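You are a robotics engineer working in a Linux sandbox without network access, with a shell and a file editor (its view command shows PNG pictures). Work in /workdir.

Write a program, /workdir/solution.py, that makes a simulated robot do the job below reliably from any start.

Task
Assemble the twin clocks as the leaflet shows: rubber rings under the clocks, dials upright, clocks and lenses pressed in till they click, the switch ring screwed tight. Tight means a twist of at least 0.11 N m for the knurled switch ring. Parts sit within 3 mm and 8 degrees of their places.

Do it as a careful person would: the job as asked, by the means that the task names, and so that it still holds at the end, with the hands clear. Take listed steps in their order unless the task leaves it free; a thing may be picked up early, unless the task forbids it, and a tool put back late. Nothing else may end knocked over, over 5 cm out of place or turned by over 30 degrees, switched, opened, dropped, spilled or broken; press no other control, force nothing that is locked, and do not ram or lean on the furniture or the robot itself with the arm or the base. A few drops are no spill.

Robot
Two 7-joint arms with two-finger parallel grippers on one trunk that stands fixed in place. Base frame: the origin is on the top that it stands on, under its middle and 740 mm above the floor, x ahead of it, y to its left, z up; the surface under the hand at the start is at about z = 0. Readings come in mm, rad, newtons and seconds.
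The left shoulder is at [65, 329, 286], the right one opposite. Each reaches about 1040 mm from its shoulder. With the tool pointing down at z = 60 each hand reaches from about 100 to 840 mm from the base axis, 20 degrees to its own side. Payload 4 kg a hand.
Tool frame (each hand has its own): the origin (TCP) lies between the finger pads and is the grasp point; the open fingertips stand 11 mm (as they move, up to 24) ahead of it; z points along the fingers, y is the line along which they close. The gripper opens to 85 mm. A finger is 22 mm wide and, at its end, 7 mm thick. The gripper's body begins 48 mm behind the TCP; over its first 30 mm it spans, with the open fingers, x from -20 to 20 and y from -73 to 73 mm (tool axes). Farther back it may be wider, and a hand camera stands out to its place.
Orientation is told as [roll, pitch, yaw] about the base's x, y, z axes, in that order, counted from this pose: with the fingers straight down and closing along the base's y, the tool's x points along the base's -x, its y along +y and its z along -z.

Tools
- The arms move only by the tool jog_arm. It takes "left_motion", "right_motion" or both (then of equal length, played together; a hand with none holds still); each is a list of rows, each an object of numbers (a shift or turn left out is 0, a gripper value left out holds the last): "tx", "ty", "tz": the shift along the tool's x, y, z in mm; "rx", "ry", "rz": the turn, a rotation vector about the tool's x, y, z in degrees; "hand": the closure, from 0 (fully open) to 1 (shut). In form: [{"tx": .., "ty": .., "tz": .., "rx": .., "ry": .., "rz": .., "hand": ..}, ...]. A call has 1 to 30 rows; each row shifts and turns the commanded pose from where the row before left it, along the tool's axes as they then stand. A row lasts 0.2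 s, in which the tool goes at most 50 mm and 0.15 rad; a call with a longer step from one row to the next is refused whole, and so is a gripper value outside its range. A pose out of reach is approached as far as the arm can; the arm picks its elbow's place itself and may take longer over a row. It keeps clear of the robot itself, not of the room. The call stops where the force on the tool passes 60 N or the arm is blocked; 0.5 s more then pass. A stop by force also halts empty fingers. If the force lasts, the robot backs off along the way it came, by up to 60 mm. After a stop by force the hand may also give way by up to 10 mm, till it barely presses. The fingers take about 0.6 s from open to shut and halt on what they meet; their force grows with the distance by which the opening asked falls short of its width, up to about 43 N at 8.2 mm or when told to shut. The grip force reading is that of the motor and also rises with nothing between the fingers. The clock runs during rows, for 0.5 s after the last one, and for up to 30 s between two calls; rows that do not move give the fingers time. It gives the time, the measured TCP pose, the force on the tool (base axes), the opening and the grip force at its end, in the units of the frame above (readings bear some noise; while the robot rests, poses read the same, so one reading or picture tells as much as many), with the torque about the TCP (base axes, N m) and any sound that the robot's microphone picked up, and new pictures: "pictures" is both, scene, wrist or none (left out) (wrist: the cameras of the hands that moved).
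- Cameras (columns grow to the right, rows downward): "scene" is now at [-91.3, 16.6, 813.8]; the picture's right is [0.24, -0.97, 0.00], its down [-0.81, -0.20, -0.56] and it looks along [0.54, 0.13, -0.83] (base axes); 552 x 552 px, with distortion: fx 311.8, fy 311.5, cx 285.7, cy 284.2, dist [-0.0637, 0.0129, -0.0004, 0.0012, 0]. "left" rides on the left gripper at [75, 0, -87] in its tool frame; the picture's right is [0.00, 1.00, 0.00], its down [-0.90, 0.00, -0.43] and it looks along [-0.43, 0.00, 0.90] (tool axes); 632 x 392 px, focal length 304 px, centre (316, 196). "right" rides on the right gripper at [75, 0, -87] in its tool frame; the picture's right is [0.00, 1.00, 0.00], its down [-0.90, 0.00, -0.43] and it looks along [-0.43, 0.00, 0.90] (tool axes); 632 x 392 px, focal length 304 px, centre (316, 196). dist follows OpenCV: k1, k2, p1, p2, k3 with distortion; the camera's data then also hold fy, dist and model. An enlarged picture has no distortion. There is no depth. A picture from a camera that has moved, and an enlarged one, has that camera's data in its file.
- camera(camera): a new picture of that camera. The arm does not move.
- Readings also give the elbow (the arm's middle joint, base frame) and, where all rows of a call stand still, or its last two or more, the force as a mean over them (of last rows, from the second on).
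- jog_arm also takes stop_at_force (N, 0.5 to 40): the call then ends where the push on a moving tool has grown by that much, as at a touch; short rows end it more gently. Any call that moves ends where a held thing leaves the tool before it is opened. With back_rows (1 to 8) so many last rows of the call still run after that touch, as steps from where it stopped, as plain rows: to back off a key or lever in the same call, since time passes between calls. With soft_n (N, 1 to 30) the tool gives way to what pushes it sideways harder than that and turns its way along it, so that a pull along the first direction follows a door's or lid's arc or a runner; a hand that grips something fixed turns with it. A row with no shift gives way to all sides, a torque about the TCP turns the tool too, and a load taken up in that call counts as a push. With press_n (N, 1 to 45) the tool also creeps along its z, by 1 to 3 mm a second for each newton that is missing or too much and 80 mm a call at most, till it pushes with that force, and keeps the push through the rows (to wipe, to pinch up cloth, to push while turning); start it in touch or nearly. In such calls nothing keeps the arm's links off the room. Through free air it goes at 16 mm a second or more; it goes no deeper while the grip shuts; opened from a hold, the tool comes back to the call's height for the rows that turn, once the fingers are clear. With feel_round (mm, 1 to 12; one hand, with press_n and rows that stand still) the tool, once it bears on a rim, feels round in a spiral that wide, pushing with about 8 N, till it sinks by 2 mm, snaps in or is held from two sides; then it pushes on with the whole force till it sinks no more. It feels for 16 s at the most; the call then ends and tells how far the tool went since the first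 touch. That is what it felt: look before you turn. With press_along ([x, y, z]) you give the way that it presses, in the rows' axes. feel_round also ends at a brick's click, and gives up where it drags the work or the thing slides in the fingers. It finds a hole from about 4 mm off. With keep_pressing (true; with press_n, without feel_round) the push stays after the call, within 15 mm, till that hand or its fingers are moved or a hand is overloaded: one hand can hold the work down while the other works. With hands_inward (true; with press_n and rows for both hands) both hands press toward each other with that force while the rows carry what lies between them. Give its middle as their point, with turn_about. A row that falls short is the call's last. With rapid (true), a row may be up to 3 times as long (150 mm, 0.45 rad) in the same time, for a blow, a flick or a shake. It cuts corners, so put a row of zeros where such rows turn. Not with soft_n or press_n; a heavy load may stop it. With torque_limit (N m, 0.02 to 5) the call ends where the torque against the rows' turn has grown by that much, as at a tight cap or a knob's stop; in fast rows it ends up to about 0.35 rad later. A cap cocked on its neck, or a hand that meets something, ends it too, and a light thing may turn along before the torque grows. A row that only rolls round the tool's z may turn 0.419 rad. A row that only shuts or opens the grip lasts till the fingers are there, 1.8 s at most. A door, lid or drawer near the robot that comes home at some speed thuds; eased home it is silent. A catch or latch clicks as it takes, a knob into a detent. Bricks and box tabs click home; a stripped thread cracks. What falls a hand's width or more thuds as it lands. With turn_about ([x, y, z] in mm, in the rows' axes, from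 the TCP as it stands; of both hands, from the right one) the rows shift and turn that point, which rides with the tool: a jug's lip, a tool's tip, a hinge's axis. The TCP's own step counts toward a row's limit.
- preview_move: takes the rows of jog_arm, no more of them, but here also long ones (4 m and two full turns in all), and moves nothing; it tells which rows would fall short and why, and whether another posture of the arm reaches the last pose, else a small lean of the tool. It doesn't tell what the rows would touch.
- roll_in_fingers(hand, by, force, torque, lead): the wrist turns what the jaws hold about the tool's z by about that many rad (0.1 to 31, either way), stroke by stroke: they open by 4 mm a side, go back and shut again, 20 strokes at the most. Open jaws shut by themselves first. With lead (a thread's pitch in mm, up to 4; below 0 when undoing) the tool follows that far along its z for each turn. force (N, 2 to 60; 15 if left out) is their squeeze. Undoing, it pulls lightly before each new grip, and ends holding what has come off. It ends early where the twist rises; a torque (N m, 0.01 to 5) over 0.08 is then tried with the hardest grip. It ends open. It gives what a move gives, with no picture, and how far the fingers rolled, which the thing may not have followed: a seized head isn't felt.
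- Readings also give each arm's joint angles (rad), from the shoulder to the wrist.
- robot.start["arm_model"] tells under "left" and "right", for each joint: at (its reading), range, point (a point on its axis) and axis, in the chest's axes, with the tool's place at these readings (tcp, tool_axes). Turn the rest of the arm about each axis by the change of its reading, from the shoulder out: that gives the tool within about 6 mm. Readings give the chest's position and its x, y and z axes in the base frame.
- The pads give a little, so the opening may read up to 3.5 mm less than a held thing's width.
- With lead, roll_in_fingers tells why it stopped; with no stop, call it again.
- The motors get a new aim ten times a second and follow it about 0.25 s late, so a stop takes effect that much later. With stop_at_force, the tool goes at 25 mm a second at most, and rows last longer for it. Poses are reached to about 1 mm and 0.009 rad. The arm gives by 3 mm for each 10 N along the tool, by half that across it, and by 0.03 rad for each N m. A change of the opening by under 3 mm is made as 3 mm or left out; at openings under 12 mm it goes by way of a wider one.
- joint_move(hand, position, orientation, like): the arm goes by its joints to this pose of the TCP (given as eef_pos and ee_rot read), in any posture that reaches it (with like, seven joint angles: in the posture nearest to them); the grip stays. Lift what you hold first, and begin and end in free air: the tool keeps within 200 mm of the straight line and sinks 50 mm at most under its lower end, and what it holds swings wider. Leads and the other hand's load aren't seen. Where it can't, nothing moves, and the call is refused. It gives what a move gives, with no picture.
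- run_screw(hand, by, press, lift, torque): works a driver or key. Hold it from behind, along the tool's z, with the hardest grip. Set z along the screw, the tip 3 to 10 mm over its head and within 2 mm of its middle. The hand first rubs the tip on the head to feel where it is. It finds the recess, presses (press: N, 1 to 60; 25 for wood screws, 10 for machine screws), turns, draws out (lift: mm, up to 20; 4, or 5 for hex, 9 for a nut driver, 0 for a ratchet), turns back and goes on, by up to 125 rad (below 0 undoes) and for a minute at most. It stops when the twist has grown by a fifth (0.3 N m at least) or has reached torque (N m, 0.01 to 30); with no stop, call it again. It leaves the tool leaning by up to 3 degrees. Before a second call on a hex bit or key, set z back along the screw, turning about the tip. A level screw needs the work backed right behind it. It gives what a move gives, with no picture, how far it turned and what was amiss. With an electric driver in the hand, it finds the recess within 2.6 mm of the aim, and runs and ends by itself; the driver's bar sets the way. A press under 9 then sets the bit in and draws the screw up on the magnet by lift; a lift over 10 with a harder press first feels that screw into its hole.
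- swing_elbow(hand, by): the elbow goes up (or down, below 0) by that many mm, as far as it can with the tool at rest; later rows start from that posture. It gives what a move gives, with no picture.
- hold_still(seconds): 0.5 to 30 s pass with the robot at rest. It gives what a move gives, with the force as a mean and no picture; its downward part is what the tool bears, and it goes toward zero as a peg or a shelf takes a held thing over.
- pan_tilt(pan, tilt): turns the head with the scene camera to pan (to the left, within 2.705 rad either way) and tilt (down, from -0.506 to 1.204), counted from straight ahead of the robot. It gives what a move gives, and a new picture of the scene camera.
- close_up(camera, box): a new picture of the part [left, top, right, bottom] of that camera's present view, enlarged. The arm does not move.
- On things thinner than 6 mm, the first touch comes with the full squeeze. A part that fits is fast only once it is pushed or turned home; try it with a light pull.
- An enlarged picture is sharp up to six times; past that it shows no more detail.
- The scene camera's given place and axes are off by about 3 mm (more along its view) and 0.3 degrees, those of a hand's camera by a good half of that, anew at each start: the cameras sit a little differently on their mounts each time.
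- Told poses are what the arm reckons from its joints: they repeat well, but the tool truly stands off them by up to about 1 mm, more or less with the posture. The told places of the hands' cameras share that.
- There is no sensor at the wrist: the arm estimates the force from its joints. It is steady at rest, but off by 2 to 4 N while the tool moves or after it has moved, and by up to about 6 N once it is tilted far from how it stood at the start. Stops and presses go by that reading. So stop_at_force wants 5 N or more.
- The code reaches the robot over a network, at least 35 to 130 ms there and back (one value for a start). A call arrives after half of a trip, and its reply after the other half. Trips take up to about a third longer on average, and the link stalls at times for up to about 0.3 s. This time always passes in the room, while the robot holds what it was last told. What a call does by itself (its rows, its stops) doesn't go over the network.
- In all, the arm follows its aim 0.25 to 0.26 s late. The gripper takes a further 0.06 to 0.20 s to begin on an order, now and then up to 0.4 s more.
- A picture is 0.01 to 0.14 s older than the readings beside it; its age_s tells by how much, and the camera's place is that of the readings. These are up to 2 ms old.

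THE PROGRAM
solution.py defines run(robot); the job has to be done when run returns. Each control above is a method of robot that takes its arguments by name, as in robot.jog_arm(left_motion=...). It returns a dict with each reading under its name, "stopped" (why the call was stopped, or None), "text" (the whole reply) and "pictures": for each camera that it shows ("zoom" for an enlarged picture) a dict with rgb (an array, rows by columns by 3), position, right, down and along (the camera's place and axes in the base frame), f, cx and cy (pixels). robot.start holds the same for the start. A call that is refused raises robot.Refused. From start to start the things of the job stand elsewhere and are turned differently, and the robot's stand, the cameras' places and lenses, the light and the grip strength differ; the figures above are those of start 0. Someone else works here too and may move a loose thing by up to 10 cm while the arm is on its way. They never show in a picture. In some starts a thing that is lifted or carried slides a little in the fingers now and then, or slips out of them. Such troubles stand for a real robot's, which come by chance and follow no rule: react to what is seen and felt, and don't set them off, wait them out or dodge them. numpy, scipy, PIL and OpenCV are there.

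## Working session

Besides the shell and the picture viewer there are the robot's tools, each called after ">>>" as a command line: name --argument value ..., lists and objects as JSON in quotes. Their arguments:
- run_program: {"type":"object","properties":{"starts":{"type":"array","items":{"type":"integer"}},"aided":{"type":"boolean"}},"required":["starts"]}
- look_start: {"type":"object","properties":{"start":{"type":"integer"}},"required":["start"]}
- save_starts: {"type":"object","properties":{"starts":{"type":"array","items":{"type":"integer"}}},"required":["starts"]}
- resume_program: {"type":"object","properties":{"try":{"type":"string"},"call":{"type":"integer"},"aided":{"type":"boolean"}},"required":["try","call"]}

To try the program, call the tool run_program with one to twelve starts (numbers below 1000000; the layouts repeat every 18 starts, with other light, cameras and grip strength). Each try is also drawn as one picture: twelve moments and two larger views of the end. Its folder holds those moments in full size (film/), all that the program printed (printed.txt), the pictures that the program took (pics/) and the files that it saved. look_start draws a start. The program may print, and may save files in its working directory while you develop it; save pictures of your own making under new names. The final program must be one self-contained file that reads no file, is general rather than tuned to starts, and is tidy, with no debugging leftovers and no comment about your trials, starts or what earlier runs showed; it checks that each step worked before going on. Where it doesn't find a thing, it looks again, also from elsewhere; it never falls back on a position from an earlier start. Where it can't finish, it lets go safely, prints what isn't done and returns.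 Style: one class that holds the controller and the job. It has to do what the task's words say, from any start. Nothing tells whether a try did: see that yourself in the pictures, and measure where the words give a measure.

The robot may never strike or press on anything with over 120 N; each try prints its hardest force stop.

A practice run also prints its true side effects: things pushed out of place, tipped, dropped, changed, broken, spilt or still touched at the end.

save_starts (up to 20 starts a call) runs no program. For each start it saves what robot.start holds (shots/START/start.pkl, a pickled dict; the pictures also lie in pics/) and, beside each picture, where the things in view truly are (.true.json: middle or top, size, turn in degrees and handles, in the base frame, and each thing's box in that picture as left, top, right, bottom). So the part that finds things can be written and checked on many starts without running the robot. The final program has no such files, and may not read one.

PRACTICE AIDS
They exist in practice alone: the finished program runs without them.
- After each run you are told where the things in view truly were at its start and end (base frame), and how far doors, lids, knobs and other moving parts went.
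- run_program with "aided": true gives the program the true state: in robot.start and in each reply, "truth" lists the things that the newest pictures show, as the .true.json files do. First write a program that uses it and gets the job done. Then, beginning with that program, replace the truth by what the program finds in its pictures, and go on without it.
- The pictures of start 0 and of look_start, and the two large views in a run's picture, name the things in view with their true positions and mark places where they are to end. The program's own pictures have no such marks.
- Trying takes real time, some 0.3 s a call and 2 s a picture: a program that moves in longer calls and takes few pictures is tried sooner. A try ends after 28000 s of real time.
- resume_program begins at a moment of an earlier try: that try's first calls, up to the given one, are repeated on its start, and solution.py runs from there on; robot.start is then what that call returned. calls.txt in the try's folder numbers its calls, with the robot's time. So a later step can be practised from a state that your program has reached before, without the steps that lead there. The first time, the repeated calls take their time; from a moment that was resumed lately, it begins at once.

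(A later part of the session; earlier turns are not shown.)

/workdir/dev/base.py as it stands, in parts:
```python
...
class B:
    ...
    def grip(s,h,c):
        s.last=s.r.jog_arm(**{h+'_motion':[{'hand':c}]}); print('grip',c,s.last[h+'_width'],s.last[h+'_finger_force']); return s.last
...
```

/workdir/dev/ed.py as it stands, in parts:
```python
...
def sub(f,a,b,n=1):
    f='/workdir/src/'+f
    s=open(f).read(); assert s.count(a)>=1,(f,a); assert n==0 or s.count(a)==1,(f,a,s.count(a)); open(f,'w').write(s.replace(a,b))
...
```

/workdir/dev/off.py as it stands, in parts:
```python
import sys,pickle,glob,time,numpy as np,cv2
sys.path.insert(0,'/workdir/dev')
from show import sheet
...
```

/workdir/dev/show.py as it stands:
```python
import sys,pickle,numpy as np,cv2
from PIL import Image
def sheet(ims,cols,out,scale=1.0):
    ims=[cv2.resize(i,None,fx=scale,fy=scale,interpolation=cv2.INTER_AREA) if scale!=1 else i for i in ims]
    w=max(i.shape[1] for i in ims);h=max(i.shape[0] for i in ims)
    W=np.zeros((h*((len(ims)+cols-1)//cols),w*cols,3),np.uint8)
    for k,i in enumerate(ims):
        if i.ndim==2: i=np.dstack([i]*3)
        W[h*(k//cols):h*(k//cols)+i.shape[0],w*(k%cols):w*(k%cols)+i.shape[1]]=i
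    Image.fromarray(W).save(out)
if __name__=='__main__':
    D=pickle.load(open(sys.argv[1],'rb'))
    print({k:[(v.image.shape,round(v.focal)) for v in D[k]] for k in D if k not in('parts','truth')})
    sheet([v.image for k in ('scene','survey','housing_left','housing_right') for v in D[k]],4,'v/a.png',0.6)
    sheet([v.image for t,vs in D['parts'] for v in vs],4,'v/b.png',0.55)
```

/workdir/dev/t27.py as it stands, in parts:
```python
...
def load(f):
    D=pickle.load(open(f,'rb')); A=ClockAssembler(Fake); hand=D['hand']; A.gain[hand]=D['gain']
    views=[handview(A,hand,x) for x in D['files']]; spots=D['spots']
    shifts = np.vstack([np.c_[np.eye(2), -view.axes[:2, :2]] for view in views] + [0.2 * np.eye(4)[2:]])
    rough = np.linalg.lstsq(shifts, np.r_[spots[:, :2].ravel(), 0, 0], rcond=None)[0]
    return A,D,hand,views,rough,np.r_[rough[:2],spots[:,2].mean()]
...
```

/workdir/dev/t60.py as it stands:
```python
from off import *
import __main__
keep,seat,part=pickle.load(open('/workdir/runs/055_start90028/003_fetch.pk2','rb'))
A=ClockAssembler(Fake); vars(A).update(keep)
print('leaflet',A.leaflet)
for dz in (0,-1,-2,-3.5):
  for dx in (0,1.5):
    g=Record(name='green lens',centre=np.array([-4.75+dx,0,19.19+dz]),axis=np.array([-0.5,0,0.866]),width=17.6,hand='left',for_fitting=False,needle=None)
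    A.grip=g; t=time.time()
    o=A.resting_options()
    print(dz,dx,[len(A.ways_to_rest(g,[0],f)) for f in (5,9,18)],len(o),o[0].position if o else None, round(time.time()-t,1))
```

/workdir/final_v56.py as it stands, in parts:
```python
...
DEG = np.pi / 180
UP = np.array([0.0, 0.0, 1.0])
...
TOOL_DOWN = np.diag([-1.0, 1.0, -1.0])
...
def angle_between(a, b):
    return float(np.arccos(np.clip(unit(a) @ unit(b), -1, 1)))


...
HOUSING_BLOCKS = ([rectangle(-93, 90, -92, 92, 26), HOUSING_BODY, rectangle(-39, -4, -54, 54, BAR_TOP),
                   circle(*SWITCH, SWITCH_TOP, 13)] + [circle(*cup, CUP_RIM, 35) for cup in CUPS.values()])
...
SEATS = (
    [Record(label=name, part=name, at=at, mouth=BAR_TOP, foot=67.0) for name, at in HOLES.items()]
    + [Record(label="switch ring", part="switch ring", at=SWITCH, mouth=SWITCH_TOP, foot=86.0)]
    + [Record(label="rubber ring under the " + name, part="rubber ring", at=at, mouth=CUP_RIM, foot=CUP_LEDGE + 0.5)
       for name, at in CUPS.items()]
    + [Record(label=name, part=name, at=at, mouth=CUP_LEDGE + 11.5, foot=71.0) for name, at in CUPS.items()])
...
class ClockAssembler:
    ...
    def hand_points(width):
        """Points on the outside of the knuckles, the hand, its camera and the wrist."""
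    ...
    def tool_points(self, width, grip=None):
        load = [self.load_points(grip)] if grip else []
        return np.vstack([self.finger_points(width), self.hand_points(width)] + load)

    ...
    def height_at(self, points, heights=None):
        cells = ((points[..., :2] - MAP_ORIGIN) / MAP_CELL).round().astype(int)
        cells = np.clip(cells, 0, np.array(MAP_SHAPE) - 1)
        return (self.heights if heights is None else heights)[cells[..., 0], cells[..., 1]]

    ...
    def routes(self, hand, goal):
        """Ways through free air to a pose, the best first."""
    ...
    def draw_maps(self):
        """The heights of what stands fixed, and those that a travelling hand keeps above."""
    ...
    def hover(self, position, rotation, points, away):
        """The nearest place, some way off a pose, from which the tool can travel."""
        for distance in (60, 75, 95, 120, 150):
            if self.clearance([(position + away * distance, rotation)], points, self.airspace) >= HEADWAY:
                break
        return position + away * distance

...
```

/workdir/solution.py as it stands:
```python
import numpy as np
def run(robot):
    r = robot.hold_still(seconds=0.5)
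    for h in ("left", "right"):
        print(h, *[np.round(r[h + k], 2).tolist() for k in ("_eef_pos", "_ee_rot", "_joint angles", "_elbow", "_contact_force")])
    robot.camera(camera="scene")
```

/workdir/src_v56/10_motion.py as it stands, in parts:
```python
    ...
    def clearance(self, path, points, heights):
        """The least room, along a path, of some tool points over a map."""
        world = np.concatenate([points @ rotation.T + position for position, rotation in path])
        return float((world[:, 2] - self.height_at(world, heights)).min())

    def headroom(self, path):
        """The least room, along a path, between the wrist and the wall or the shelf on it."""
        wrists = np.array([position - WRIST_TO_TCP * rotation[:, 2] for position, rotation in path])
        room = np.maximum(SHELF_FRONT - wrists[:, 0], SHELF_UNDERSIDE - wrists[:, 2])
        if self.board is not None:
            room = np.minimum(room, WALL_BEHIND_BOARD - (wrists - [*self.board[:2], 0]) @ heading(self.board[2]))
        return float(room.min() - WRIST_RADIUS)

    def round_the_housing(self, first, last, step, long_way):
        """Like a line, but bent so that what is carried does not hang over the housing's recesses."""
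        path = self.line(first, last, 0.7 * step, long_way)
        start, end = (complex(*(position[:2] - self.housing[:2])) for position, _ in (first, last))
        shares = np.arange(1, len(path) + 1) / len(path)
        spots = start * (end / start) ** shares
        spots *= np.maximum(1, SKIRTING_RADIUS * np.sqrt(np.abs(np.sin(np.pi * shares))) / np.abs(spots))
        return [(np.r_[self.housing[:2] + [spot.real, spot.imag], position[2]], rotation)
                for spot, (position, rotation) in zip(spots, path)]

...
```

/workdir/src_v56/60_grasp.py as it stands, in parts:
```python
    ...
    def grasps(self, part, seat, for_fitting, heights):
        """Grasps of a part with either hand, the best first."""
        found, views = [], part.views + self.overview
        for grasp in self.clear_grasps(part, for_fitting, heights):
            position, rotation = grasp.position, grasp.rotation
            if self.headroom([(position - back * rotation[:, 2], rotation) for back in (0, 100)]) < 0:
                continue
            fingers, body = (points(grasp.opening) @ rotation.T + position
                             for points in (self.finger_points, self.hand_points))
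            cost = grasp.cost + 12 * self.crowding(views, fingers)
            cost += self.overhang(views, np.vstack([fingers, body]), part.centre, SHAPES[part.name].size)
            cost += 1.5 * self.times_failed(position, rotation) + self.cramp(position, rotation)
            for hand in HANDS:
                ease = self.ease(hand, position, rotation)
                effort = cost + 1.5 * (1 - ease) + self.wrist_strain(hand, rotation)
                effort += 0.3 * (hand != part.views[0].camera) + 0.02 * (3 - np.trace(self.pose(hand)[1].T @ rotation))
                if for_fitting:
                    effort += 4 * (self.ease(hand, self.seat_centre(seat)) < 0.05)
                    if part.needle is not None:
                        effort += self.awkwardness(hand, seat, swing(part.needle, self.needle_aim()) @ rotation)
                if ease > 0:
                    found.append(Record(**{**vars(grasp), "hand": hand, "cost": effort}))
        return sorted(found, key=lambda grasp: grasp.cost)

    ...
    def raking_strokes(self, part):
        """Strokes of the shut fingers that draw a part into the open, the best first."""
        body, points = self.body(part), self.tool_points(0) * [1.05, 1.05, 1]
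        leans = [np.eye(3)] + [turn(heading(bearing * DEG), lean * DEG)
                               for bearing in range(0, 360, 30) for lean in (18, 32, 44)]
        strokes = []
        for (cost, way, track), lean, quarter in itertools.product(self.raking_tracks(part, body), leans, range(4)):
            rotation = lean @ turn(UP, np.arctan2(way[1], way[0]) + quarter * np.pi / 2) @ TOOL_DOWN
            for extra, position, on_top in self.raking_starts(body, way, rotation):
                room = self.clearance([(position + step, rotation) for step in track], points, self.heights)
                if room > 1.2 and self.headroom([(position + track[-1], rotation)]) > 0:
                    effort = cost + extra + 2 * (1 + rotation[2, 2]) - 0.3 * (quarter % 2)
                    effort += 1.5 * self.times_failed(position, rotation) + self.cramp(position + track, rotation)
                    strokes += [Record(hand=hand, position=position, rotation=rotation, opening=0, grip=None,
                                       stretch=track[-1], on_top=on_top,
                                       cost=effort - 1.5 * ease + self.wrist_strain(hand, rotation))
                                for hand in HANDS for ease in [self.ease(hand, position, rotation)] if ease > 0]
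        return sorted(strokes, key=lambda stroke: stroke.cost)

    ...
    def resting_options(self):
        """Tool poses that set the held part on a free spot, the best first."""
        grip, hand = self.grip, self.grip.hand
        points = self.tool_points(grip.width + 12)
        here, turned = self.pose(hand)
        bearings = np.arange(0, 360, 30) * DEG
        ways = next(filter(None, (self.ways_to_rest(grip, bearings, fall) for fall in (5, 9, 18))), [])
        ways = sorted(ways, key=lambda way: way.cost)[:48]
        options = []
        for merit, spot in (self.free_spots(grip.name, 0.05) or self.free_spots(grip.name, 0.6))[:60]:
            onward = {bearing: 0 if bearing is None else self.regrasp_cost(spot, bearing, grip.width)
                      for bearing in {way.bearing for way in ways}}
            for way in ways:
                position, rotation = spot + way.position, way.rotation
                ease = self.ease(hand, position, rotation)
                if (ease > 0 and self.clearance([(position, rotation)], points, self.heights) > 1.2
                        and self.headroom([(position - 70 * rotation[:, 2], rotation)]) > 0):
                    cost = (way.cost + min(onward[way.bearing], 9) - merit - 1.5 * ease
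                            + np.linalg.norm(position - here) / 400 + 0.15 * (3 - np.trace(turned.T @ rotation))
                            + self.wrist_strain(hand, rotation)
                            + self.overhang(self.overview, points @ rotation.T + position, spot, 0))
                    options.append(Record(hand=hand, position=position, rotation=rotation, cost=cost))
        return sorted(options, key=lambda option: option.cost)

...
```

```bash
cd /workdir; cp final_v56.py solution.py; cd dev; cat > t62.py <<'EOF'
from off import *
A=ClockAssembler(Fake)
A.board=np.array([321.,50,0]); A.housing=np.array([319.,50,0]); A.leaflet=np.array([535.,60,-5*DEG]); A.fitted=SEATS[:1]
A.draw_maps()
for b in HOUSING_BLOCKS: print(b[0,2], b[:,:2].min(0), b[:,:2].max(0))
R=Rotation.from_euler('xyz',[0,-0.71,-1.83]).as_matrix()@TOOL_DOWN
print(R)
P=A.hand_points(30)
top=np.array([311.2,-117,116.6])
for d in (0,60,75,95,110,120):
    p=top+d*R[:,2]; W=P@R.T+p; room=W[:,2]-A.height_at(W); i=room.argmin()
    print(d,p,'room',room[i],P[i],W[i])
R0=Rotation.from_euler('xyz',[-0.01,0.95,3.13]).as_matrix()@TOOL_DOWN; p0=np.array([232.2,-134,117.5])
print(R0)
A.state={'left_eef_pos':p0,'left_ee_rot':[-0.01,0.95,3.13],'left_width':17.6}
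c=(np.array([250,-134,101.])-p0)@R0
A.grip=Record(name='orange lens',hand='left',centre=c,axis=np.array([-1,0,0.3])/np.hypot(1,.3)@R0,width=17.6)
pos=np.array([289,-196,30.])-R@c
print('c',c,'setdown',pos)
above=A.hover(pos,R,A.tool_points(17.6,A.grip),UP); print(above)
for path in A.routes('left',(above,R)):
    print('route',len(path))
    for p,r in path:
        W=P@r.T+p; room=W[:,2]-A.height_at(W); i=room.argmin()
        print('  ',p.round(),r[:,2],r[:,0],round(room[i]),P[i],W[i].round())
    break
EOF
python t62.py
```

```text
26.0 [-93. -92.] [90. 92.]
64.0 [-93. -86.] [72. 86.]
77.3 [-39. -54.] [-4. 54.]
95.0 [-80. -13.] [-54.  13.]
100.0 [15. 15.] [85. 85.]
100.0 [ 15. -85.] [ 85. -15.]
[[ 0.19  0.97 -0.17]
 [ 0.73 -0.26 -0.63]
 [-0.65  0.   -0.76]]
0 [ 311.2 -117.   116.6] room 14.812101307349806 [ 90.   0. -75.] [341.22  -3.77 114.81]
60 [ 301.18 -154.8    71.1 ] room -4.146945592412919 [  90.   22. -110.] [358.31 -25.16  95.85]
75 [ 298.67 -164.25   59.72] room 18.842297179655702 [  78.    0. -145.] [338.06 -15.72 118.84]
95 [ 295.33 -176.86   44.56] room 24.767723088251522 [ 90. -22. -75.] [304.09 -57.99  42.77]
110 [ 292.82 -186.31   33.18] room 13.392294948393907 [ 90. -22. -75.] [301.58 -67.44  31.39]
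120 [ 291.15 -192.61   25.6 ] room 5.808676188488814 [ 90. -22. -75.] [299.91 -73.74  23.81]
[[ 0.58 -0.    0.81]
 [-0.01 -1.    0.  ]
 [ 0.81 -0.01 -0.58]]
c [-3.07  0.03 24.08] setdown [ 293.59 -178.57   46.26]
[ 293.59 -178.57  121.26]
route 16
   [ 235. -137.  118.] [ 0.78 -0.05 -0.63] [0.63 0.1  0.77] 95 [-14.   -27.   -14.52] [ 215. -111.  113.]
   [ 239. -140.  118.] [ 0.73 -0.1  -0.67] [0.68 0.2  0.71] 94 [-14.   -27.   -14.52] [ 217. -115.  112.]
   [ 242. -143.  118.] [ 0.69 -0.15 -0.71] [0.72 0.29 0.63] 93 [-14.   -27.   -14.52] [ 219. -120.  111.]
   [ 245. -146.  118.] [ 0.64 -0.2  -0.74] [0.75 0.38 0.54] 93 [-14.   -27.   -14.52] [ 221. -124.  111.]
   [ 249. -149.  119.] [ 0.58 -0.25 -0.77] [0.78 0.45 0.44] 93 [-14.   -27.   -14.52] [ 223. -129.  111.]
   [ 253. -152.  119.] [ 0.53 -0.3  -0.8 ] [0.79 0.52 0.33] 94 [-14.   -27.   -14.52] [ 225. -134.  112.]
   [ 256. -155.  119.] [ 0.46 -0.35 -0.82] [0.79 0.57 0.21] 95 [-14.   -27.   -14.52] [ 228. -138.  113.]
   [ 260. -158.  119.] [ 0.4  -0.39 -0.83] [0.78 0.62 0.08] 97 [-14.   -27.   -14.52] [ 230. -143.  115.]
   [ 264. -161.  120.] [ 0.33 -0.43 -0.84] [ 0.75  0.66 -0.04] 99 [ 14.   -27.   -14.52] [ 254. -129.  117.]
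   [ 268. -164.  120.] [ 0.26 -0.47 -0.84] [ 0.71  0.69 -0.16] 98 [ 14.   -27.   -14.52] [ 256. -132.  116.]
   [ 272. -166.  120.] [ 0.19 -0.5  -0.84] [ 0.65  0.71 -0.27] 98 [ 14.   -27.   -14.52] [ 259. -136.  116.]
   [ 276. -169.  120.] [ 0.12 -0.54 -0.84] [ 0.58  0.72 -0.38] 98 [ 14.   -27.   -14.52] [ 261. -139.  116.]
   [ 280. -171.  121.] [ 0.05 -0.57 -0.82] [ 0.5   0.73 -0.47] 99 [ 14.   -27.   -14.52] [ 263. -143.  117.]
   [ 285. -174.  121.] [-0.02 -0.59 -0.81] [ 0.4   0.73 -0.55] 101 [ 14.   -27.   -14.52] [ 266. -146.  119.]
   [ 289. -176.  121.] [-0.1  -0.61 -0.78] [ 0.3   0.73 -0.61] 103 [ 14.   -27.   -14.52] [ 269. -149.  121.]
   [ 294. -179.  121.] [-0.17 -0.63 -0.76] [ 0.19  0.73 -0.65] 101 [ 90.  22. -75.] [345. -71. 119.]
```

View /workdir/runs/057_start90038/film.png

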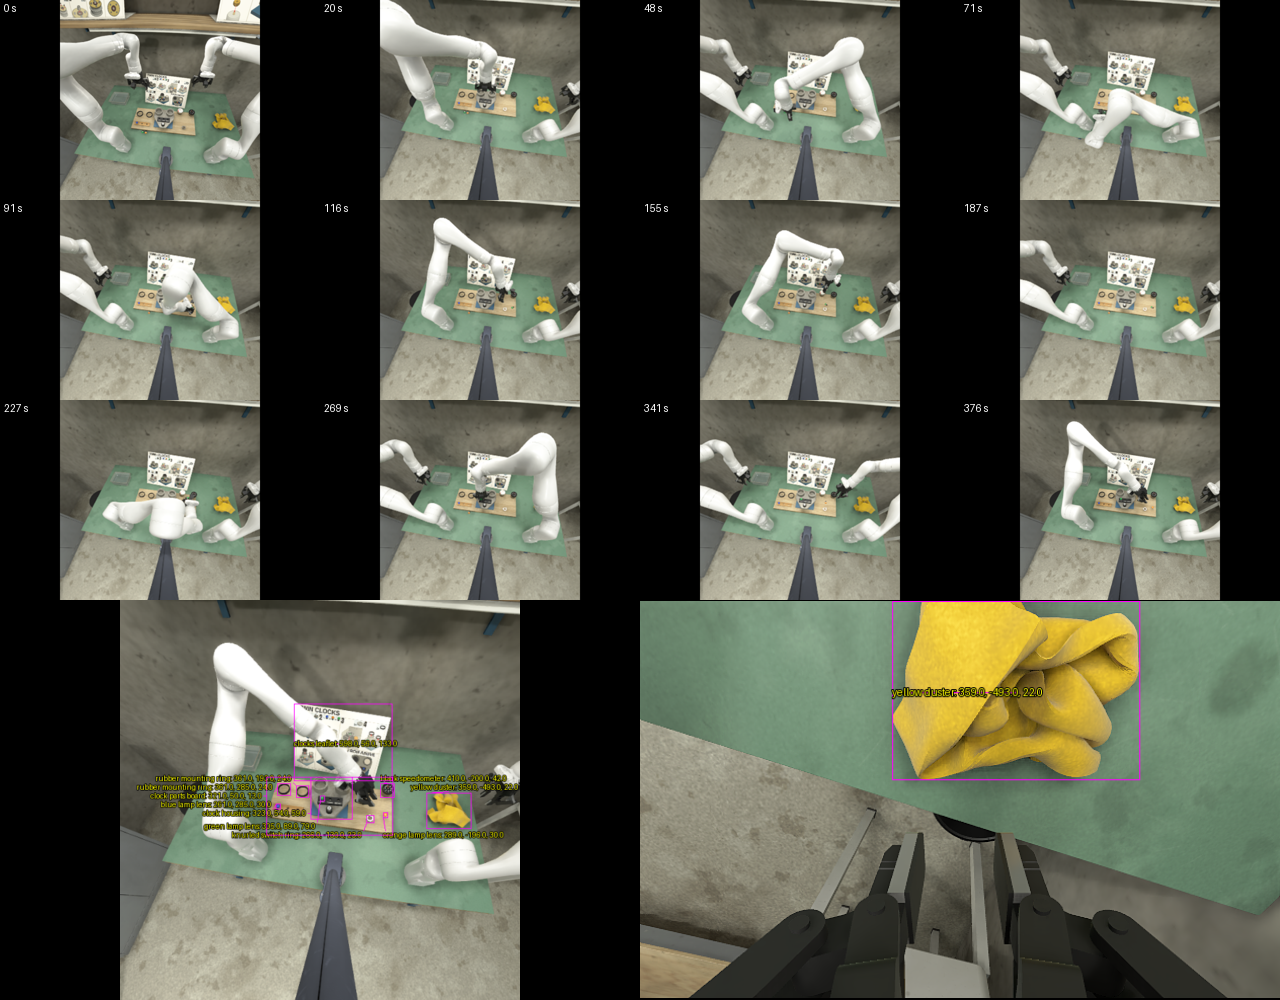

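```bash
cd /workdir; cat > /tmp/e.py <<'EOF'
import sys
sys.path.insert(0,'/workdir/dev')
from ed import sub
sub('10_motion.py','''    def round_the_housing(self, first''','''    def way_out(self, position, rotation, width, heights):
        """The least room that the hand and the wrist have while they draw back from a pose along the fingers."""
        path = [(position - back * rotation[:, 2], rotation) for back in range(10, 101, 10)]
        return min(self.headroom(path), self.clearance(path, self.hand_points(width), heights))

    def round_the_housing(self, first''')
sub('60_grasp.py','''            if self.headroom([(position - back * rotation[:, 2], rotation) for back in (0, 100)]) < 0:
''','''            if self.way_out(position, rotation, grasp.opening, heights) < 0:
''')
sub('60_grasp.py','''                if room > 1.2 and self.headroom([(position + track[-1], rotation)]) > 0:
''','''                ends = position + track[[0, -1]]
                if room > 1.2 and all(self.way_out(end, rotation, 0, self.heights) > 0 for end in ends):
''')
sub('60_grasp.py','''                        and self.headroom([(position - 70 * rotation[:, 2], rotation)]) > 0):
''','''                        and self.way_out(position, rotation, grip.width + 12, self.heights) > 2):
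''')
EOF
python /tmp/e.py; cd dev; cat > t63.py <<'EOF'
from off import *
import importlib.util
spec=importlib.util.spec_from_file_location('old','/workdir/final_v56.py'); old=importlib.util.module_from_spec(spec); spec.loader.exec_module(old)
F=sorted(glob.glob('/workdir/runs/05[45]_*/*_fetch.pk2'))
print(len(F))
t00=time.time()
for f in F:
    keep,seat,part=pickle.load(open(f,'rb'))
    if angle_between(part.axis,UP)<0.1 and part.centre[2]>20: continue
    out=[]
    for C in (old.ClockAssembler,ClockAssembler):
        A=C(Fake); vars(A).update(keep); t=time.time()
        g=A.grasps(part,seat,False,A.heights); s='%d %.2f (%.1fs)'%(len(g),g[0].cost if g else -1,time.time()-t)
        if len(g)<10:
            t=time.time(); r=A.raking_strokes(part); s+=' rake %d %.2f (%.1fs)'%(len(r),r[0].cost if r else -1,time.time()-t)
        out.append(s)
    print(f[14:],part.name,part.centre.round(),' | '.join(out),flush=True)
    if time.time()-t00>100: break
EOF
python t63.py; python t60.py
```

```text
27
054_start90010/003_fetch.pk2 rubber ring [410.  15.  20.] 236 0.97 (0.5s) | 236 0.97 (0.5s)
054_start90030/003_fetch.pk2 rubber ring [431.  38.  16.] 140 1.02 (0.4s) | 140 1.02 (0.4s)
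054_start90032/003_fetch.pk2 rubber ring [385. -28.  21.] 91 1.86 (0.4s) | 91 1.86 (0.4s)
055_start90014/003_fetch.pk2 green lens [396.  21.  12.] 30 6.56 (1.5s) | 30 6.56 (1.4s)
055_start90024/003_fetch.pk2 green lens [91. 69.  9.] 58 2.81 (1.8s) | 58 2.81 (1.8s)
055_start90027/003_fetch.pk2 green lens [431.  83.  12.] 30 6.56 (1.3s) | 30 6.56 (1.3s)
055_start90027/005_fetch.pk2 green lens [431.  83.  12.] 26 7.43 (1.3s) | 26 7.43 (1.3s)
055_start90028/003_fetch.pk2 green lens [413. -11.  12.] 60 6.61 (1.6s) | 60 6.61 (1.5s)
055_start90030/003_fetch.pk2 green lens [392. 173.   9.] 0 -1.00 (1.5s) rake 1728 4.73 (2.0s) | 0 -1.00 (1.5s) rake 1680 4.73 (2.9s)
055_start90030/004_fetch.pk2 green lens [392. 173.   9.] 0 -1.00 (1.6s) rake 1714 4.66 (2.1s) | 0 -1.00 (1.6s) rake 1667 4.66 (2.9s)
055_start90030/005_fetch.pk2 green lens [393. 172.   9.] 0 -1.00 (1.5s) rake 2443 4.86 (2.5s) | 0 -1.00 (1.6s) rake 2393 4.86 (3.7s)
055_start90031/003_fetch.pk2 green lens [467. -31.  12.] 270 6.15 (1.8s) | 270 6.15 (1.8s)
leaflet [436.63  30.33  -0.03]
0 0 [1, 1, 9] 160 [300.94 144.45  45.13] 0.6
0 1.5 [1, 3, 9] 164 [299.79 144.45  45.13] 0.6
-1 0 [0, 1, 9] 163 [300.3  144.45  45.13] 0.5
-1 1.5 [1, 1, 9] 166 [299.15 144.45  45.13] 0.5
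-2 0 [0, 1, 9] 165 [299.66 144.45  45.13] 0.5
-2 1.5 [0, 1, 9] 166 [298.51 144.45  45.13] 0.5
-3.5 0 [0, 1, 9] 166 [298.69 144.45  45.13] 0.5
-3.5 1.5 [0, 1, 9] 169 [297.54 144.45  45.13] 0.5
```

```bash
cd /workdir/dev; cat >> t62.py <<'EOF'
print('way out', A.way_out(pos,R,29.6,A.heights))
EOF
python t62.py | tail -1; cd ..; python final.py; cp solution.py final_v59.py; rm -rf src_v59; cp -r src src_v59; python -c "import solution"
```

```text
way out -6.235598491115809
2052 lines; long: []
debug left: []
attrs never read: set()
```

>>> run_program --starts '[90046,90047,90048,90049,90050,90051,90052,90053,90054,90055,90056,90057]'

```text
start 90046: the program ran to its end; ended at 638 s after 394 calls; force stops 0; side effects: none; picture: runs/059_start90046/film.png
truly, at the start (base frame, mm): clock housing middle [269.0, 0.0, 59.0], turned -90.0 degrees; rubber mounting ring middle [335.0, 246.0, 24.0], turned -84.0 degrees; rubber mounting ring middle [370.0, 154.0, 24.0], turned -42.0 degrees; green lamp lens middle [211.0, 190.0, 30.0], turned -90.0 degrees; orange lamp lens middle [253.0, 185.0, 30.0], turned -151.0 degrees; blue lamp lens middle [139.0, 237.0, 12.0], turned 73.0 degrees; black speedometer middle [316.0, -225.0, 42.0], turned -70.0 degrees; white rev counter middle [316.0, -145.0, 42.0], turned -115.0 degrees; knurled switch ring middle [216.0, -180.0, 23.0], turned -90.0 degrees; clocks leaflet middle [531.0, 28.0, 133.0], turned -92.0 degrees; clock parts board middle [271.0, 0.0, 13.0], turned -90.0 degrees
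truly, at the end (base frame, mm): clock housing middle [269.0, 0.0, 59.0], turned -90.0 degrees; rubber mounting ring middle [319.0, 50.0, 100.0], turned -50.0 degrees; rubber mounting ring middle [319.0, -50.0, 100.0], turned -41.0 degrees; green lamp lens middle [253.0, 36.0, 79.0], turned 180.0 degrees; orange lamp lens middle [253.0, 0.0, 79.0], turned 119.0 degrees; blue lamp lens middle [253.0, -36.0, 79.0], turned 74.0 degrees; black speedometer middle [319.0, 50.0, 95.0], turned -89.0 degrees; white rev counter middle [319.0, -50.0, 95.0], turned -90.0 degrees; knurled switch ring middle [202.0, 0.0, 91.0], turned -62.0 degrees; yellow duster middle [309.0, -543.0, 22.0], its own corners [[368.0, -520.0, 5.0], [415.0, -584.0, 17.0], [259.0, -485.0, 43.0], [304.0, -453.0, 1.0]], 20% lying open; water tub middle [466.0, 500.0, 28.0], turned -90.0 degrees
The twin clocks are assembled.

start 90047: the program ran to its end; ended at 734 s after 557 calls; force stops 0; side effects: none; picture: runs/059_start90047/film.png
truly, at the start (base frame, mm): clock housing middle [319.0, 150.0, 59.0], turned -90.0 degrees; rubber mounting ring middle [361.0, 385.0, 24.0], turned -90.0 degrees; rubber mounting ring middle [439.0, 361.0, 20.0], turned -172.0 degrees; green lamp lens middle [291.0, 356.0, 30.0], turned 75.0 degrees; orange lamp lens middle [298.0, 299.0, 30.0], turned -62.0 degrees; blue lamp lens middle [150.0, 353.0, 9.0], turned 99.0 degrees; black speedometer middle [379.0, -97.0, 42.0], turned -84.0 degrees; white rev counter middle [366.0, 5.0, 42.0], turned -115.0 degrees; knurled switch ring middle [266.0, -30.0, 23.0], turned -90.0 degrees; clocks leaflet middle [569.0, 42.0, 133.0], turned -88.0 degrees; clock parts board middle [321.0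, 150.0, 13.0], turned -90.0 degrees
truly, at the end (base frame, mm): clock housing middle [319.0, 150.0, 59.0], turned -90.0 degrees; rubber mounting ring middle [369.0, 200.0, 100.0], turned -88.0 degrees; rubber mounting ring middle [368.0, 100.0, 100.0], turned -118.0 degrees; green lamp lens middle [303.0, 186.0, 79.0], turned 110.0 degrees; orange lamp lens middle [303.0, 150.0, 79.0], turned -152.0 degrees; blue lamp lens middle [303.0, 114.0, 79.0], turned 109.0 degrees; black speedometer middle [369.0, 200.0, 95.0], turned -90.0 degrees; white rev counter middle [369.0, 100.0, 95.0], turned -90.0 degrees; knurled switch ring middle [252.0, 150.0, 91.0], turned -89.0 degrees; yellow duster middle [359.0, -393.0, 22.0], its own corners [[418.0, -370.0, 5.0], [465.0, -434.0, 17.0], [309.0, -335.0, 43.0], [354.0, -303.0, 1.0]], 20% lying open; water tub middle [516.0, 650.0, 28.0], turned -90.0 degrees; clock parts board middle [321.0, 150.0, 13.0], turned -90.0 degrees
The twin clocks are assembled.

start 90048: the program ran to its end; ended at 708 s after 459 calls; force stops 0; side effects: none; picture: runs/059_start90048/film.png
truly, at the start (base frame, mm): clock housing middle [269.0, 50.0, 59.0], turned -90.0 degrees; rubber mounting ring middle [311.0, 285.0, 24.0], turned -90.0 degrees; rubber mounting ring middle [357.0, 198.0, 24.0], turned -106.0 degrees; green lamp lens middle [253.0, 232.0, 30.0], turned -125.0 degrees; orange lamp lens middle [41.0, 271.0, 9.0], turned -124.0 degrees; blue lamp lens middle [131.0, 284.0, 12.0], turned 42.0 degrees; black speedometer middle [271.0, -198.0, 42.0], turned -69.0 degrees; white rev counter middle [316.0, -95.0, 42.0], turned -115.0 degrees; knurled switch ring middle [216.0, -130.0,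 23.0], turned -90.0 degrees; clocks leaflet middle [546.0, 43.0, 133.0], turned -85.0 degrees; clock parts board middle [271.0, 50.0, 13.0], turned -90.0 degrees; water tub middle [466.0, 550.0, 28.0], turned -90.0 degrees
truly, at the end (base frame, mm): clock housing middle [269.0, 50.0, 59.0], turned -90.0 degrees; rubber mounting ring middle [319.0, 100.0, 100.0], turned -123.0 degrees; rubber mounting ring middle [318.0, 0.0, 100.0], turned -118.0 degrees; green lamp lens middle [253.0, 86.0, 79.0], turned 145.0 degrees; orange lamp lens middle [253.0, 50.0, 79.0], turned 119.0 degrees; blue lamp lens middle [253.0, 14.0, 79.0], turned 14.0 degrees; black speedometer middle [319.0, 100.0, 95.0], turned -90.0 degrees; white rev counter middle [319.0, 0.0, 95.0], turned -89.0 degrees; knurled switch ring middle [202.0, 51.0, 91.0], turned -53.0 degrees; yellow duster middle [309.0, -493.0, 22.0], its own corners [[368.0, -470.0, 5.0], [415.0, -534.0, 17.0], [259.0, -435.0, 43.0], [304.0, -403.0, 1.0]], 20% lying open; water tub middle [466.0, 550.0, 28.0], turned -90.0 degrees
The twin clocks are assembled.

start 90049: the program ran to its end; ended at 462 s after 316 calls; force stops 0; side effects: none; picture: runs/059_start90049/film.png
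truly, at the start (base frame, mm): clock housing middle [319.0, 50.0, 59.0], turned -90.0 degrees; rubber mounting ring middle [361.0, 285.0, 24.0], turned -90.0 degrees; rubber mounting ring middle [441.0, 259.0, 19.0], turned 97.0 degrees; green lamp lens middle [298.0, 252.0, 30.0], turned 151.0 degrees; orange lamp lens middle [215.0, 241.0, 30.0], turned 46.0 degrees; blue lamp lens middle [261.0, 285.0, 30.0], turned -90.0 degrees; black speedometer middle [312.0, -199.0, 42.0], turned -129.0 degrees; white rev counter middle [366.0, -95.0, 42.0], turned -115.0 degrees; knurled switch ring middle [266.0, -130.0, 23.0], turned -90.0 degrees; clocks leaflet middle [598.0, 73.0, 133.0], turned -91.0 degrees; clock parts board middle [321.0, 50.0, 13.0], turned -90.0 degrees
truly, at the end (base frame, mm): clock housing middle [319.0, 50.0, 59.0], turned -90.0 degrees; rubber mounting ring middle [370.0, 100.0, 100.0], turned -90.0 degrees; rubber mounting ring middle [369.0, 0.0, 100.0], turned 103.0 degrees; green lamp lens middle [303.0, 86.0, 79.0], turned 61.0 degrees; orange lamp lens middle [303.0, 50.0, 79.0], turned -44.0 degrees; blue lamp lens middle [303.0, 14.0, 79.0], turned -90.0 degrees; black speedometer middle [369.0, 100.0, 95.0], turned -90.0 degrees; white rev counter middle [369.0, 0.0, 95.0], turned -90.0 degrees; knurled switch ring middle [252.0, 50.0, 91.0], turned -62.0 degrees; yellow duster middle [359.0, -493.0, 22.0], its own corners [[418.0, -470.0, 5.0], [465.0, -534.0, 17.0], [309.0, -435.0, 43.0], [354.0, -403.0, 1.0]], 20% lying open; water tub middle [516.0, 550.0, 28.0], turned -90.0 degrees
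The twin clocks are assembled.

start 90050: the program ran to its end; ended at 467 s after 323 calls; force stops 0; side effects: none; picture: runs/059_start90050/film.png
truly, at the start (base frame, mm): clock housing middle [269.0, 50.0, 59.0], turned -90.0 degrees; rubber mounting ring middle [278.0, 297.0, 24.0], turned -8.0 degrees; rubber mounting ring middle [311.0, 193.0, 24.0], turned -90.0 degrees; green lamp lens middle [169.0, 211.0, 30.0], turned 70.0 degrees; orange lamp lens middle [211.0, 195.0, 30.0], turned -90.0 degrees; blue lamp lens middle [187.0, 291.0, 30.0], turned 26.0 degrees; black speedometer middle [316.0, -175.0, 42.0], turned -70.0 degrees; white rev counter middle [316.0, -95.0, 42.0], turned -115.0 degrees; knurled switch ring middle [216.0, -130.0, 23.0], turned -90.0 degrees; clocks leaflet middle [527.0, -56.0, 133.0], turned -82.0 degrees; water tub middle [466.0, 550.0, 28.0], turned -90.0 degrees; clock parts board middle [271.0, 50.0, 13.0], turned -90.0 degrees
truly, at the end (base frame, mm): clock housing middle [269.0, 50.0, 59.0], turned -90.0 degrees; rubber mounting ring middle [319.0, 100.0, 100.0], turned -38.0 degrees; rubber mounting ring middle [319.0, 0.0, 100.0], turned -92.0 degrees; green lamp lens middle [253.0, 86.0, 79.0], turned -20.0 degrees; orange lamp lens middle [253.0, 50.0, 79.0], turned -179.0 degrees; blue lamp lens middle [253.0, 14.0, 79.0], turned 25.0 degrees; black speedometer middle [319.0, 100.0, 95.0], turned -89.0 degrees; white rev counter middle [319.0, 0.0, 95.0], turned -89.0 degrees; knurled switch ring middle [202.0, 50.0, 91.0], turned -89.0 degrees; yellow duster middle [309.0, -493.0, 22.0], its own corners [[368.0, -470.0, 5.0], [415.0, -534.0, 17.0], [259.0, -435.0, 43.0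], [304.0, -403.0, 1.0]], 20% lying open; water tub middle [466.0, 550.0, 28.0], turned -90.0 degrees
The twin clocks are assembled.

start 90051: the program ran to its end; ended at 601 s after 405 calls; force stops 0; side effects: none; picture: runs/059_start90051/film.png
truly, at the start (base frame, mm): clock housing middle [319.0, 50.0, 59.0], turned -90.0 degrees; rubber mounting ring middle [341.0, 299.0, 24.0], turned 155.0 degrees; rubber mounting ring middle [386.0, 210.0, 24.0], turned -5.0 degrees; green lamp lens middle [301.0, 219.0, 30.0], turned 8.0 degrees; orange lamp lens middle [149.0, 230.0, 12.0], turned -140.0 degrees; blue lamp lens middle [261.0, 285.0, 30.0], turned -90.0 degrees; black speedometer middle [387.0, -201.0, 42.0], turned -178.0 degrees; white rev counter middle [463.0, -102.0, 26.0], turned -105.0 degrees; knurled switch ring middle [266.0, -130.0, 23.0], turned -90.0 degrees; clocks leaflet middle [586.0, 142.0, 133.0], turned -91.0 degrees; clock parts board middle [321.0, 50.0, 13.0], turned -90.0 degrees
truly, at the end (base frame, mm): clock housing middle [319.0, 50.0, 59.0], turned -90.0 degrees; rubber mounting ring middle [369.0, 100.0, 100.0], turned 155.0 degrees; rubber mounting ring middle [369.0, 0.0, 100.0], turned -36.0 degrees; green lamp lens middle [303.0, 86.0, 79.0], turned -114.0 degrees; orange lamp lens middle [303.0, 50.0, 79.0], turned -32.0 degrees; blue lamp lens middle [303.0, 14.0, 79.0], turned -90.0 degrees; black speedometer middle [369.0, 100.0, 95.0], turned -90.0 degrees; white rev counter middle [369.0, 0.0, 95.0], turned -89.0 degrees; knurled switch ring middle [252.0, 50.0, 91.0], turned -91.0 degrees; yellow duster middle [359.0, -493.0, 22.0], its own corners [[418.0, -470.0, 5.0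], [465.0, -534.0, 17.0], [309.0, -435.0, 43.0], [354.0, -403.0, 1.0]], 20% lying open; water tub middle [516.0, 550.0, 28.0], turned -90.0 degrees
The twin clocks are assembled.

start 90052: the program ran to its end; ended at 618 s after 435 calls; force stops 0; side effects: none; picture: runs/059_start90052/film.png
truly, at the start (base frame, mm): clock housing middle [319.0, 50.0, 59.0], turned -90.0 degrees; rubber mounting ring middle [422.0, 280.0, 24.0], turned 111.0 degrees; rubber mounting ring middle [361.0, 193.0, 24.0], turned -90.0 degrees; green lamp lens middle [261.0, 240.0, 30.0], turned -90.0 degrees; orange lamp lens middle [261.0, 195.0, 30.0], turned -90.0 degrees; blue lamp lens middle [200.0, 250.0, 12.0], turned -90.0 degrees; black speedometer middle [366.0, -175.0, 42.0], turned -70.0 degrees; white rev counter middle [366.0, -95.0, 42.0], turned -115.0 degrees; knurled switch ring middle [266.0, -130.0, 23.0], turned -90.0 degrees; clocks leaflet middle [586.0, 96.0, 133.0], turned -89.0 degrees; clock parts board middle [321.0, 50.0, 13.0], turned -90.0 degrees
truly, at the end (base frame, mm): clock housing middle [319.0, 50.0, 59.0], turned -90.0 degrees; rubber mounting ring middle [370.0, 100.0, 100.0], turned 113.0 degrees; rubber mounting ring middle [369.0, 0.0, 100.0], turned 176.0 degrees; green lamp lens middle [303.0, 86.0, 79.0], turned -172.0 degrees; orange lamp lens middle [303.0, 50.0, 79.0], turned -159.0 degrees; blue lamp lens middle [303.0, 14.0, 79.0], turned -112.0 degrees; black speedometer middle [369.0, 100.0, 95.0], turned -89.0 degrees; white rev counter middle [369.0, 0.0, 95.0], turned -90.0 degrees; knurled switch ring middle [252.0, 50.0, 91.0], turned -89.0 degrees; yellow duster middle [359.0, -493.0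, 22.0], its own corners [[418.0, -470.0, 5.0], [465.0, -534.0, 17.0], [309.0, -435.0, 43.0], [354.0, -403.0, 1.0]], 20% lying open; water tub middle [516.0, 550.0, 28.0], turned -90.0 degrees
The twin clocks are assembled.

start 90053: the program ran to its end; ended at 551 s after 428 calls; force stops 0; side effects: none; picture: runs/059_start90053/film.png
truly, at the start (base frame, mm): clock housing middle [315.0, 134.0, 59.0], turned -87.0 degrees; rubber mounting ring middle [346.0, 371.0, 24.0], turned -87.0 degrees; rubber mounting ring middle [425.0, 293.0, 21.0], turned 24.0 degrees; green lamp lens middle [275.0, 323.0, 30.0], turned -140.0 degrees; orange lamp lens middle [291.0, 278.0, 30.0], turned -177.0 degrees; blue lamp lens middle [164.0, 381.0, 12.0], turned -97.0 degrees; black speedometer middle [373.0, -89.0, 42.0], turned -67.0 degrees; white rev counter middle [369.0, -9.0, 42.0], turned -112.0 degrees; knurled switch ring middle [271.0, -48.0, 23.0], turned -87.0 degrees; clock parts board middle [317.0, 134.0, 13.0], turned -87.0 degrees; clocks leaflet middle [580.0, 193.0, 133.0], turned -89.0 degrees; water tub middle [516.0, 650.0, 28.0], turned -90.0 degrees
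truly, at the end (base frame, mm): clock housing middle [315.0, 134.0, 59.0], turned -87.0 degrees; rubber mounting ring middle [363.0, 186.0, 100.0], turned -86.0 degrees; rubber mounting ring middle [367.0, 87.0, 100.0], turned 14.0 degrees; green lamp lens middle [298.0, 169.0, 79.0], turned 160.0 degrees; orange lamp lens middle [299.0, 134.0, 79.0], turned 94.0 degrees; blue lamp lens middle [301.0, 98.0, 79.0], turned 14.0 degrees; black speedometer middle [363.0, 186.0, 95.0], turned -87.0 degrees; white rev counter middle [367.0, 87.0, 95.0], turned -88.0 degrees; knurled switch ring middle [248.0, 131.0, 91.0], turned -87.0 degrees; yellow duster middle [359.0, -393.0, 22.0], its own corners [[418.0, -370.0, 5.0], [465.0, -434.0, 17.0], [309.0, -335.0, 43.0], [354.0, -303.0, 1.0]], 20% lying open; water tub middle [516.0, 650.0, 28.0], turned -90.0 degrees; clocks leaflet middle [580.0, 193.0, 133.0], turned -89.0 degrees
The twin clocks are assembled.

start 90054: the program ran to its end; ended at 574 s after 387 calls; force stops 0; side effects: none; picture: runs/059_start90054/film.png
truly, at the start (base frame, mm): clock housing middle [319.0, 150.0, 59.0], turned -90.0 degrees; rubber mounting ring middle [411.0, 402.0, 24.0], turned 107.0 degrees; rubber mounting ring middle [361.0, 293.0, 24.0], turned -90.0 degrees; green lamp lens middle [261.0, 340.0, 30.0], turned -90.0 degrees; orange lamp lens middle [326.0, 361.0, 30.0], turned 124.0 degrees; black speedometer middle [345.0, -94.0, 42.0], turned -141.0 degrees; white rev counter middle [366.0, 5.0, 42.0], turned -115.0 degrees; knurled switch ring middle [266.0, -30.0, 23.0], turned -90.0 degrees; clock parts board middle [321.0, 150.0, 13.0], turned -90.0 degrees; clocks leaflet middle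 [580.0, 183.0, 133.0], turned -88.0 degrees
truly, at the end (base frame, mm): clock housing middle [319.0, 150.0, 59.0], turned -90.0 degrees; rubber mounting ring middle [369.0, 200.0, 100.0], turned 106.0 degrees; rubber mounting ring middle [369.0, 100.0, 100.0], turned -148.0 degrees; green lamp lens middle [303.0, 186.0, 79.0], turned -150.0 degrees; orange lamp lens middle [303.0, 150.0, 79.0], turned -144.0 degrees; blue lamp lens middle [303.0, 114.0, 79.0], turned -104.0 degrees; black speedometer middle [369.0, 200.0, 95.0], turned -90.0 degrees; white rev counter middle [369.0, 100.0, 95.0], turned -90.0 degrees; knurled switch ring middle [252.0, 150.0, 91.0], turned -118.0 degrees; yellow duster middle [359.0, -393.0, 22.0], its own corners [[418.0, -370.0, 5.0], [465.0, -434.0, 17.0], [309.0, -335.0, 43.0], [354.0, -303.0, 1.0]], 20% lying open; water tub middle [516.0, 650.0, 28.0], turned -90.0 degrees; clock parts board middle [321.0, 150.0, 13.0], turned -90.0 degrees; clocks leaflet middle [580.0, 183.0, 133.0], turned -88.0 degrees
The twin clocks are assembled.

start 90055: the program ran to its end; ended at 469 s after 310 calls; force stops 0; side effects: none; picture: runs/059_start90055/film.png
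truly, at the start (base frame, mm): clock housing middle [319.0, 50.0, 59.0], turned -90.0 degrees; rubber mounting ring middle [317.0, 300.0, 24.0], turned -7.0 degrees; rubber mounting ring middle [405.0, 210.0, 24.0], turned 53.0 degrees; green lamp lens middle [261.0, 240.0, 30.0], turned -90.0 degrees; orange lamp lens middle [330.0, 212.0, 30.0], turned 90.0 degrees; black speedometer middle [371.0, -194.0, 42.0], turned 28.0 degrees; white rev counter middle [366.0, -95.0, 42.0], turned -115.0 degrees; knurled switch ring middle [266.0, -130.0, 23.0], turned -90.0 degrees; clocks leaflet middle [593.0, 95.0, 133.0], turned -91.0 degrees; clock parts board middle [321.0, 50.0, 13.0], turned -90.0 degrees; water tub middle [516.0, 550.0, 28.0], turned -90.0 degrees
truly, at the end (base frame, mm): clock housing middle [319.0, 50.0, 59.0], turned -90.0 degrees; rubber mounting ring middle [369.0, 100.0, 100.0], turned -36.0 degrees; rubber mounting ring middle [369.0, 0.0, 100.0], turned -38.0 degrees; green lamp lens middle [303.0, 86.0, 79.0], turned 133.0 degrees; orange lamp lens middle [303.0, 50.0, 79.0], turned -1.0 degrees; blue lamp lens middle [303.0, 14.0, 79.0], turned -114.0 degrees; black speedometer middle [369.0, 100.0, 95.0], turned -89.0 degrees; white rev counter middle [369.0, 0.0, 95.0], turned -90.0 degrees; knurled switch ring middle [252.0, 50.0, 91.0], turned -90.0 degrees; yellow duster middle [359.0, -493.0, 22.0], its own corners [[418.0, -470.0, 5.0], [465.0, -534.0, 17.0], [309.0, -435.0, 43.0], [354.0, -403.0, 1.0]], 20% lying open; water tub middle [516.0, 550.0, 28.0], turned -90.0 degrees
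The twin clocks are assembled.

start 90056: the program ran to its end; ended at 810 s after 530 calls; force stops 0; side effects: none; picture: runs/059_start90056/film.png
truly, at the start (base frame, mm): clock housing middle [319.0, 50.0, 59.0], turned -90.0 degrees; rubber mounting ring middle [361.0, 285.0, 24.0], turned -90.0 degrees; rubber mounting ring middle [361.0, 193.0, 24.0], turned -90.0 degrees; green lamp lens middle [195.0, 220.0, 9.0], turned 99.0 degrees; orange lamp lens middle [193.0, 191.0, 9.0], turned -89.0 degrees; blue lamp lens middle [261.0, 285.0, 30.0], turned -90.0 degrees; black speedometer middle [410.0, -200.0, 42.0], turned 141.0 degrees; white rev counter middle [415.0, -94.0, 42.0], turned 116.0 degrees; knurled switch ring middle [266.0, -130.0, 23.0], turned -90.0 degrees; clocks leaflet middle [598.0, 56.0, 133.0], turned -95.0 degrees; clock parts board middle [321.0, 50.0, 13.0], turned -90.0 degrees; yellow duster middle [359.0, -493.0, 22.0], its own corners [[418.0, -470.0, 5.0], [465.0, -534.0, 17.0], [309.0, -435.0, 43.0], [354.0, -403.0, 1.0]], 20% lying open
truly, at the end (base frame, mm): clock housing middle [319.0, 50.0, 59.0], turned -90.0 degrees; rubber mounting ring middle [369.0, 100.0, 100.0], turned -91.0 degrees; rubber mounting ring middle [370.0, 0.0, 100.0], turned -88.0 degrees; green lamp lens middle [303.0, 86.0, 79.0], turned 137.0 degrees; orange lamp lens middle [303.0, 50.0, 79.0], turned -81.0 degrees; blue lamp lens middle [303.0, 14.0, 79.0], turned -122.0 degrees; black speedometer middle [369.0, 100.0, 95.0], turned -89.0 degrees; white rev counter middle [369.0, 0.0, 95.0], turned -90.0 degrees; knurled switch ring middle [252.0, 50.0, 91.0], turned -90.0 degrees; yellow duster middle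 [359.0, -493.0, 22.0], its own corners [[418.0, -470.0, 5.0], [465.0, -534.0, 17.0], [309.0, -435.0, 43.0], [354.0, -403.0, 1.0]], 20% lying open; water tub middle [516.0, 550.0, 28.0], turned -90.0 degrees
The twin clocks are assembled.

start 90057: the program ran to its end; ended at 582 s after 401 calls; force stops 0; side effects: none; picture: runs/059_start90057/film.png
truly, at the start (base frame, mm): clock housing middle [319.0, 150.0, 59.0], turned -90.0 degrees; rubber mounting ring middle [361.0, 385.0, 24.0], turned -90.0 degrees; rubber mounting ring middle [361.0, 293.0, 24.0], turned -90.0 degrees; green lamp lens middle [222.0, 316.0, 30.0], turned -88.0 degrees; orange lamp lens middle [295.0, 329.0, 30.0], turned 93.0 degrees; blue lamp lens middle [214.0, 387.0, 30.0], turned 89.0 degrees; black speedometer middle [394.0, -95.0, 42.0], turned -53.0 degrees; white rev counter middle [413.0, 6.0, 42.0], turned 3.0 degrees; knurled switch ring middle [266.0, -30.0, 23.0], turned -90.0 degrees; clocks leaflet middle [574.0, 182.0, 133.0], turned -90.0 degrees; clock parts board middle [321.0, 150.0, 13.0], turned -90.0 degrees; water tub middle [516.0, 650.0, 28.0], turned -90.0 degrees
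truly, at the end (base frame, mm): clock housing middle [319.0, 150.0, 59.0], turned -90.0 degrees; rubber mounting ring middle [369.0, 100.0, 100.0], turned -150.0 degrees; rubber mounting ring middle [369.0, 200.0, 100.0], turned -87.0 degrees; green lamp lens middle [303.0, 186.0, 79.0], turned -178.0 degrees; orange lamp lens middle [303.0, 150.0, 79.0], turned -1.0 degrees; blue lamp lens middle [303.0, 114.0, 79.0], turned 116.0 degrees; black speedometer middle [369.0, 200.0, 95.0], turned -90.0 degrees; white rev counter middle [369.0, 100.0, 95.0], turned -90.0 degrees; knurled switch ring middle [252.0, 151.0, 91.0], turned -90.0 degrees; yellow duster middle [359.0, -393.0, 22.0], its own corners [[418.0, -370.0, 5.0], [465.0, -434.0, 17.0], [309.0, -335.0, 43.0], [354.0, -303.0, 1.0]], 20% lying open; water tub middle [516.0, 650.0, 28.0], turned -90.0 degrees; clock parts board middle [321.0, 150.0, 13.0], turned -90.0 degrees; clocks leaflet middle [574.0, 182.0, 133.0], turned -90.0 degrees
The twin clocks are assembled.
```

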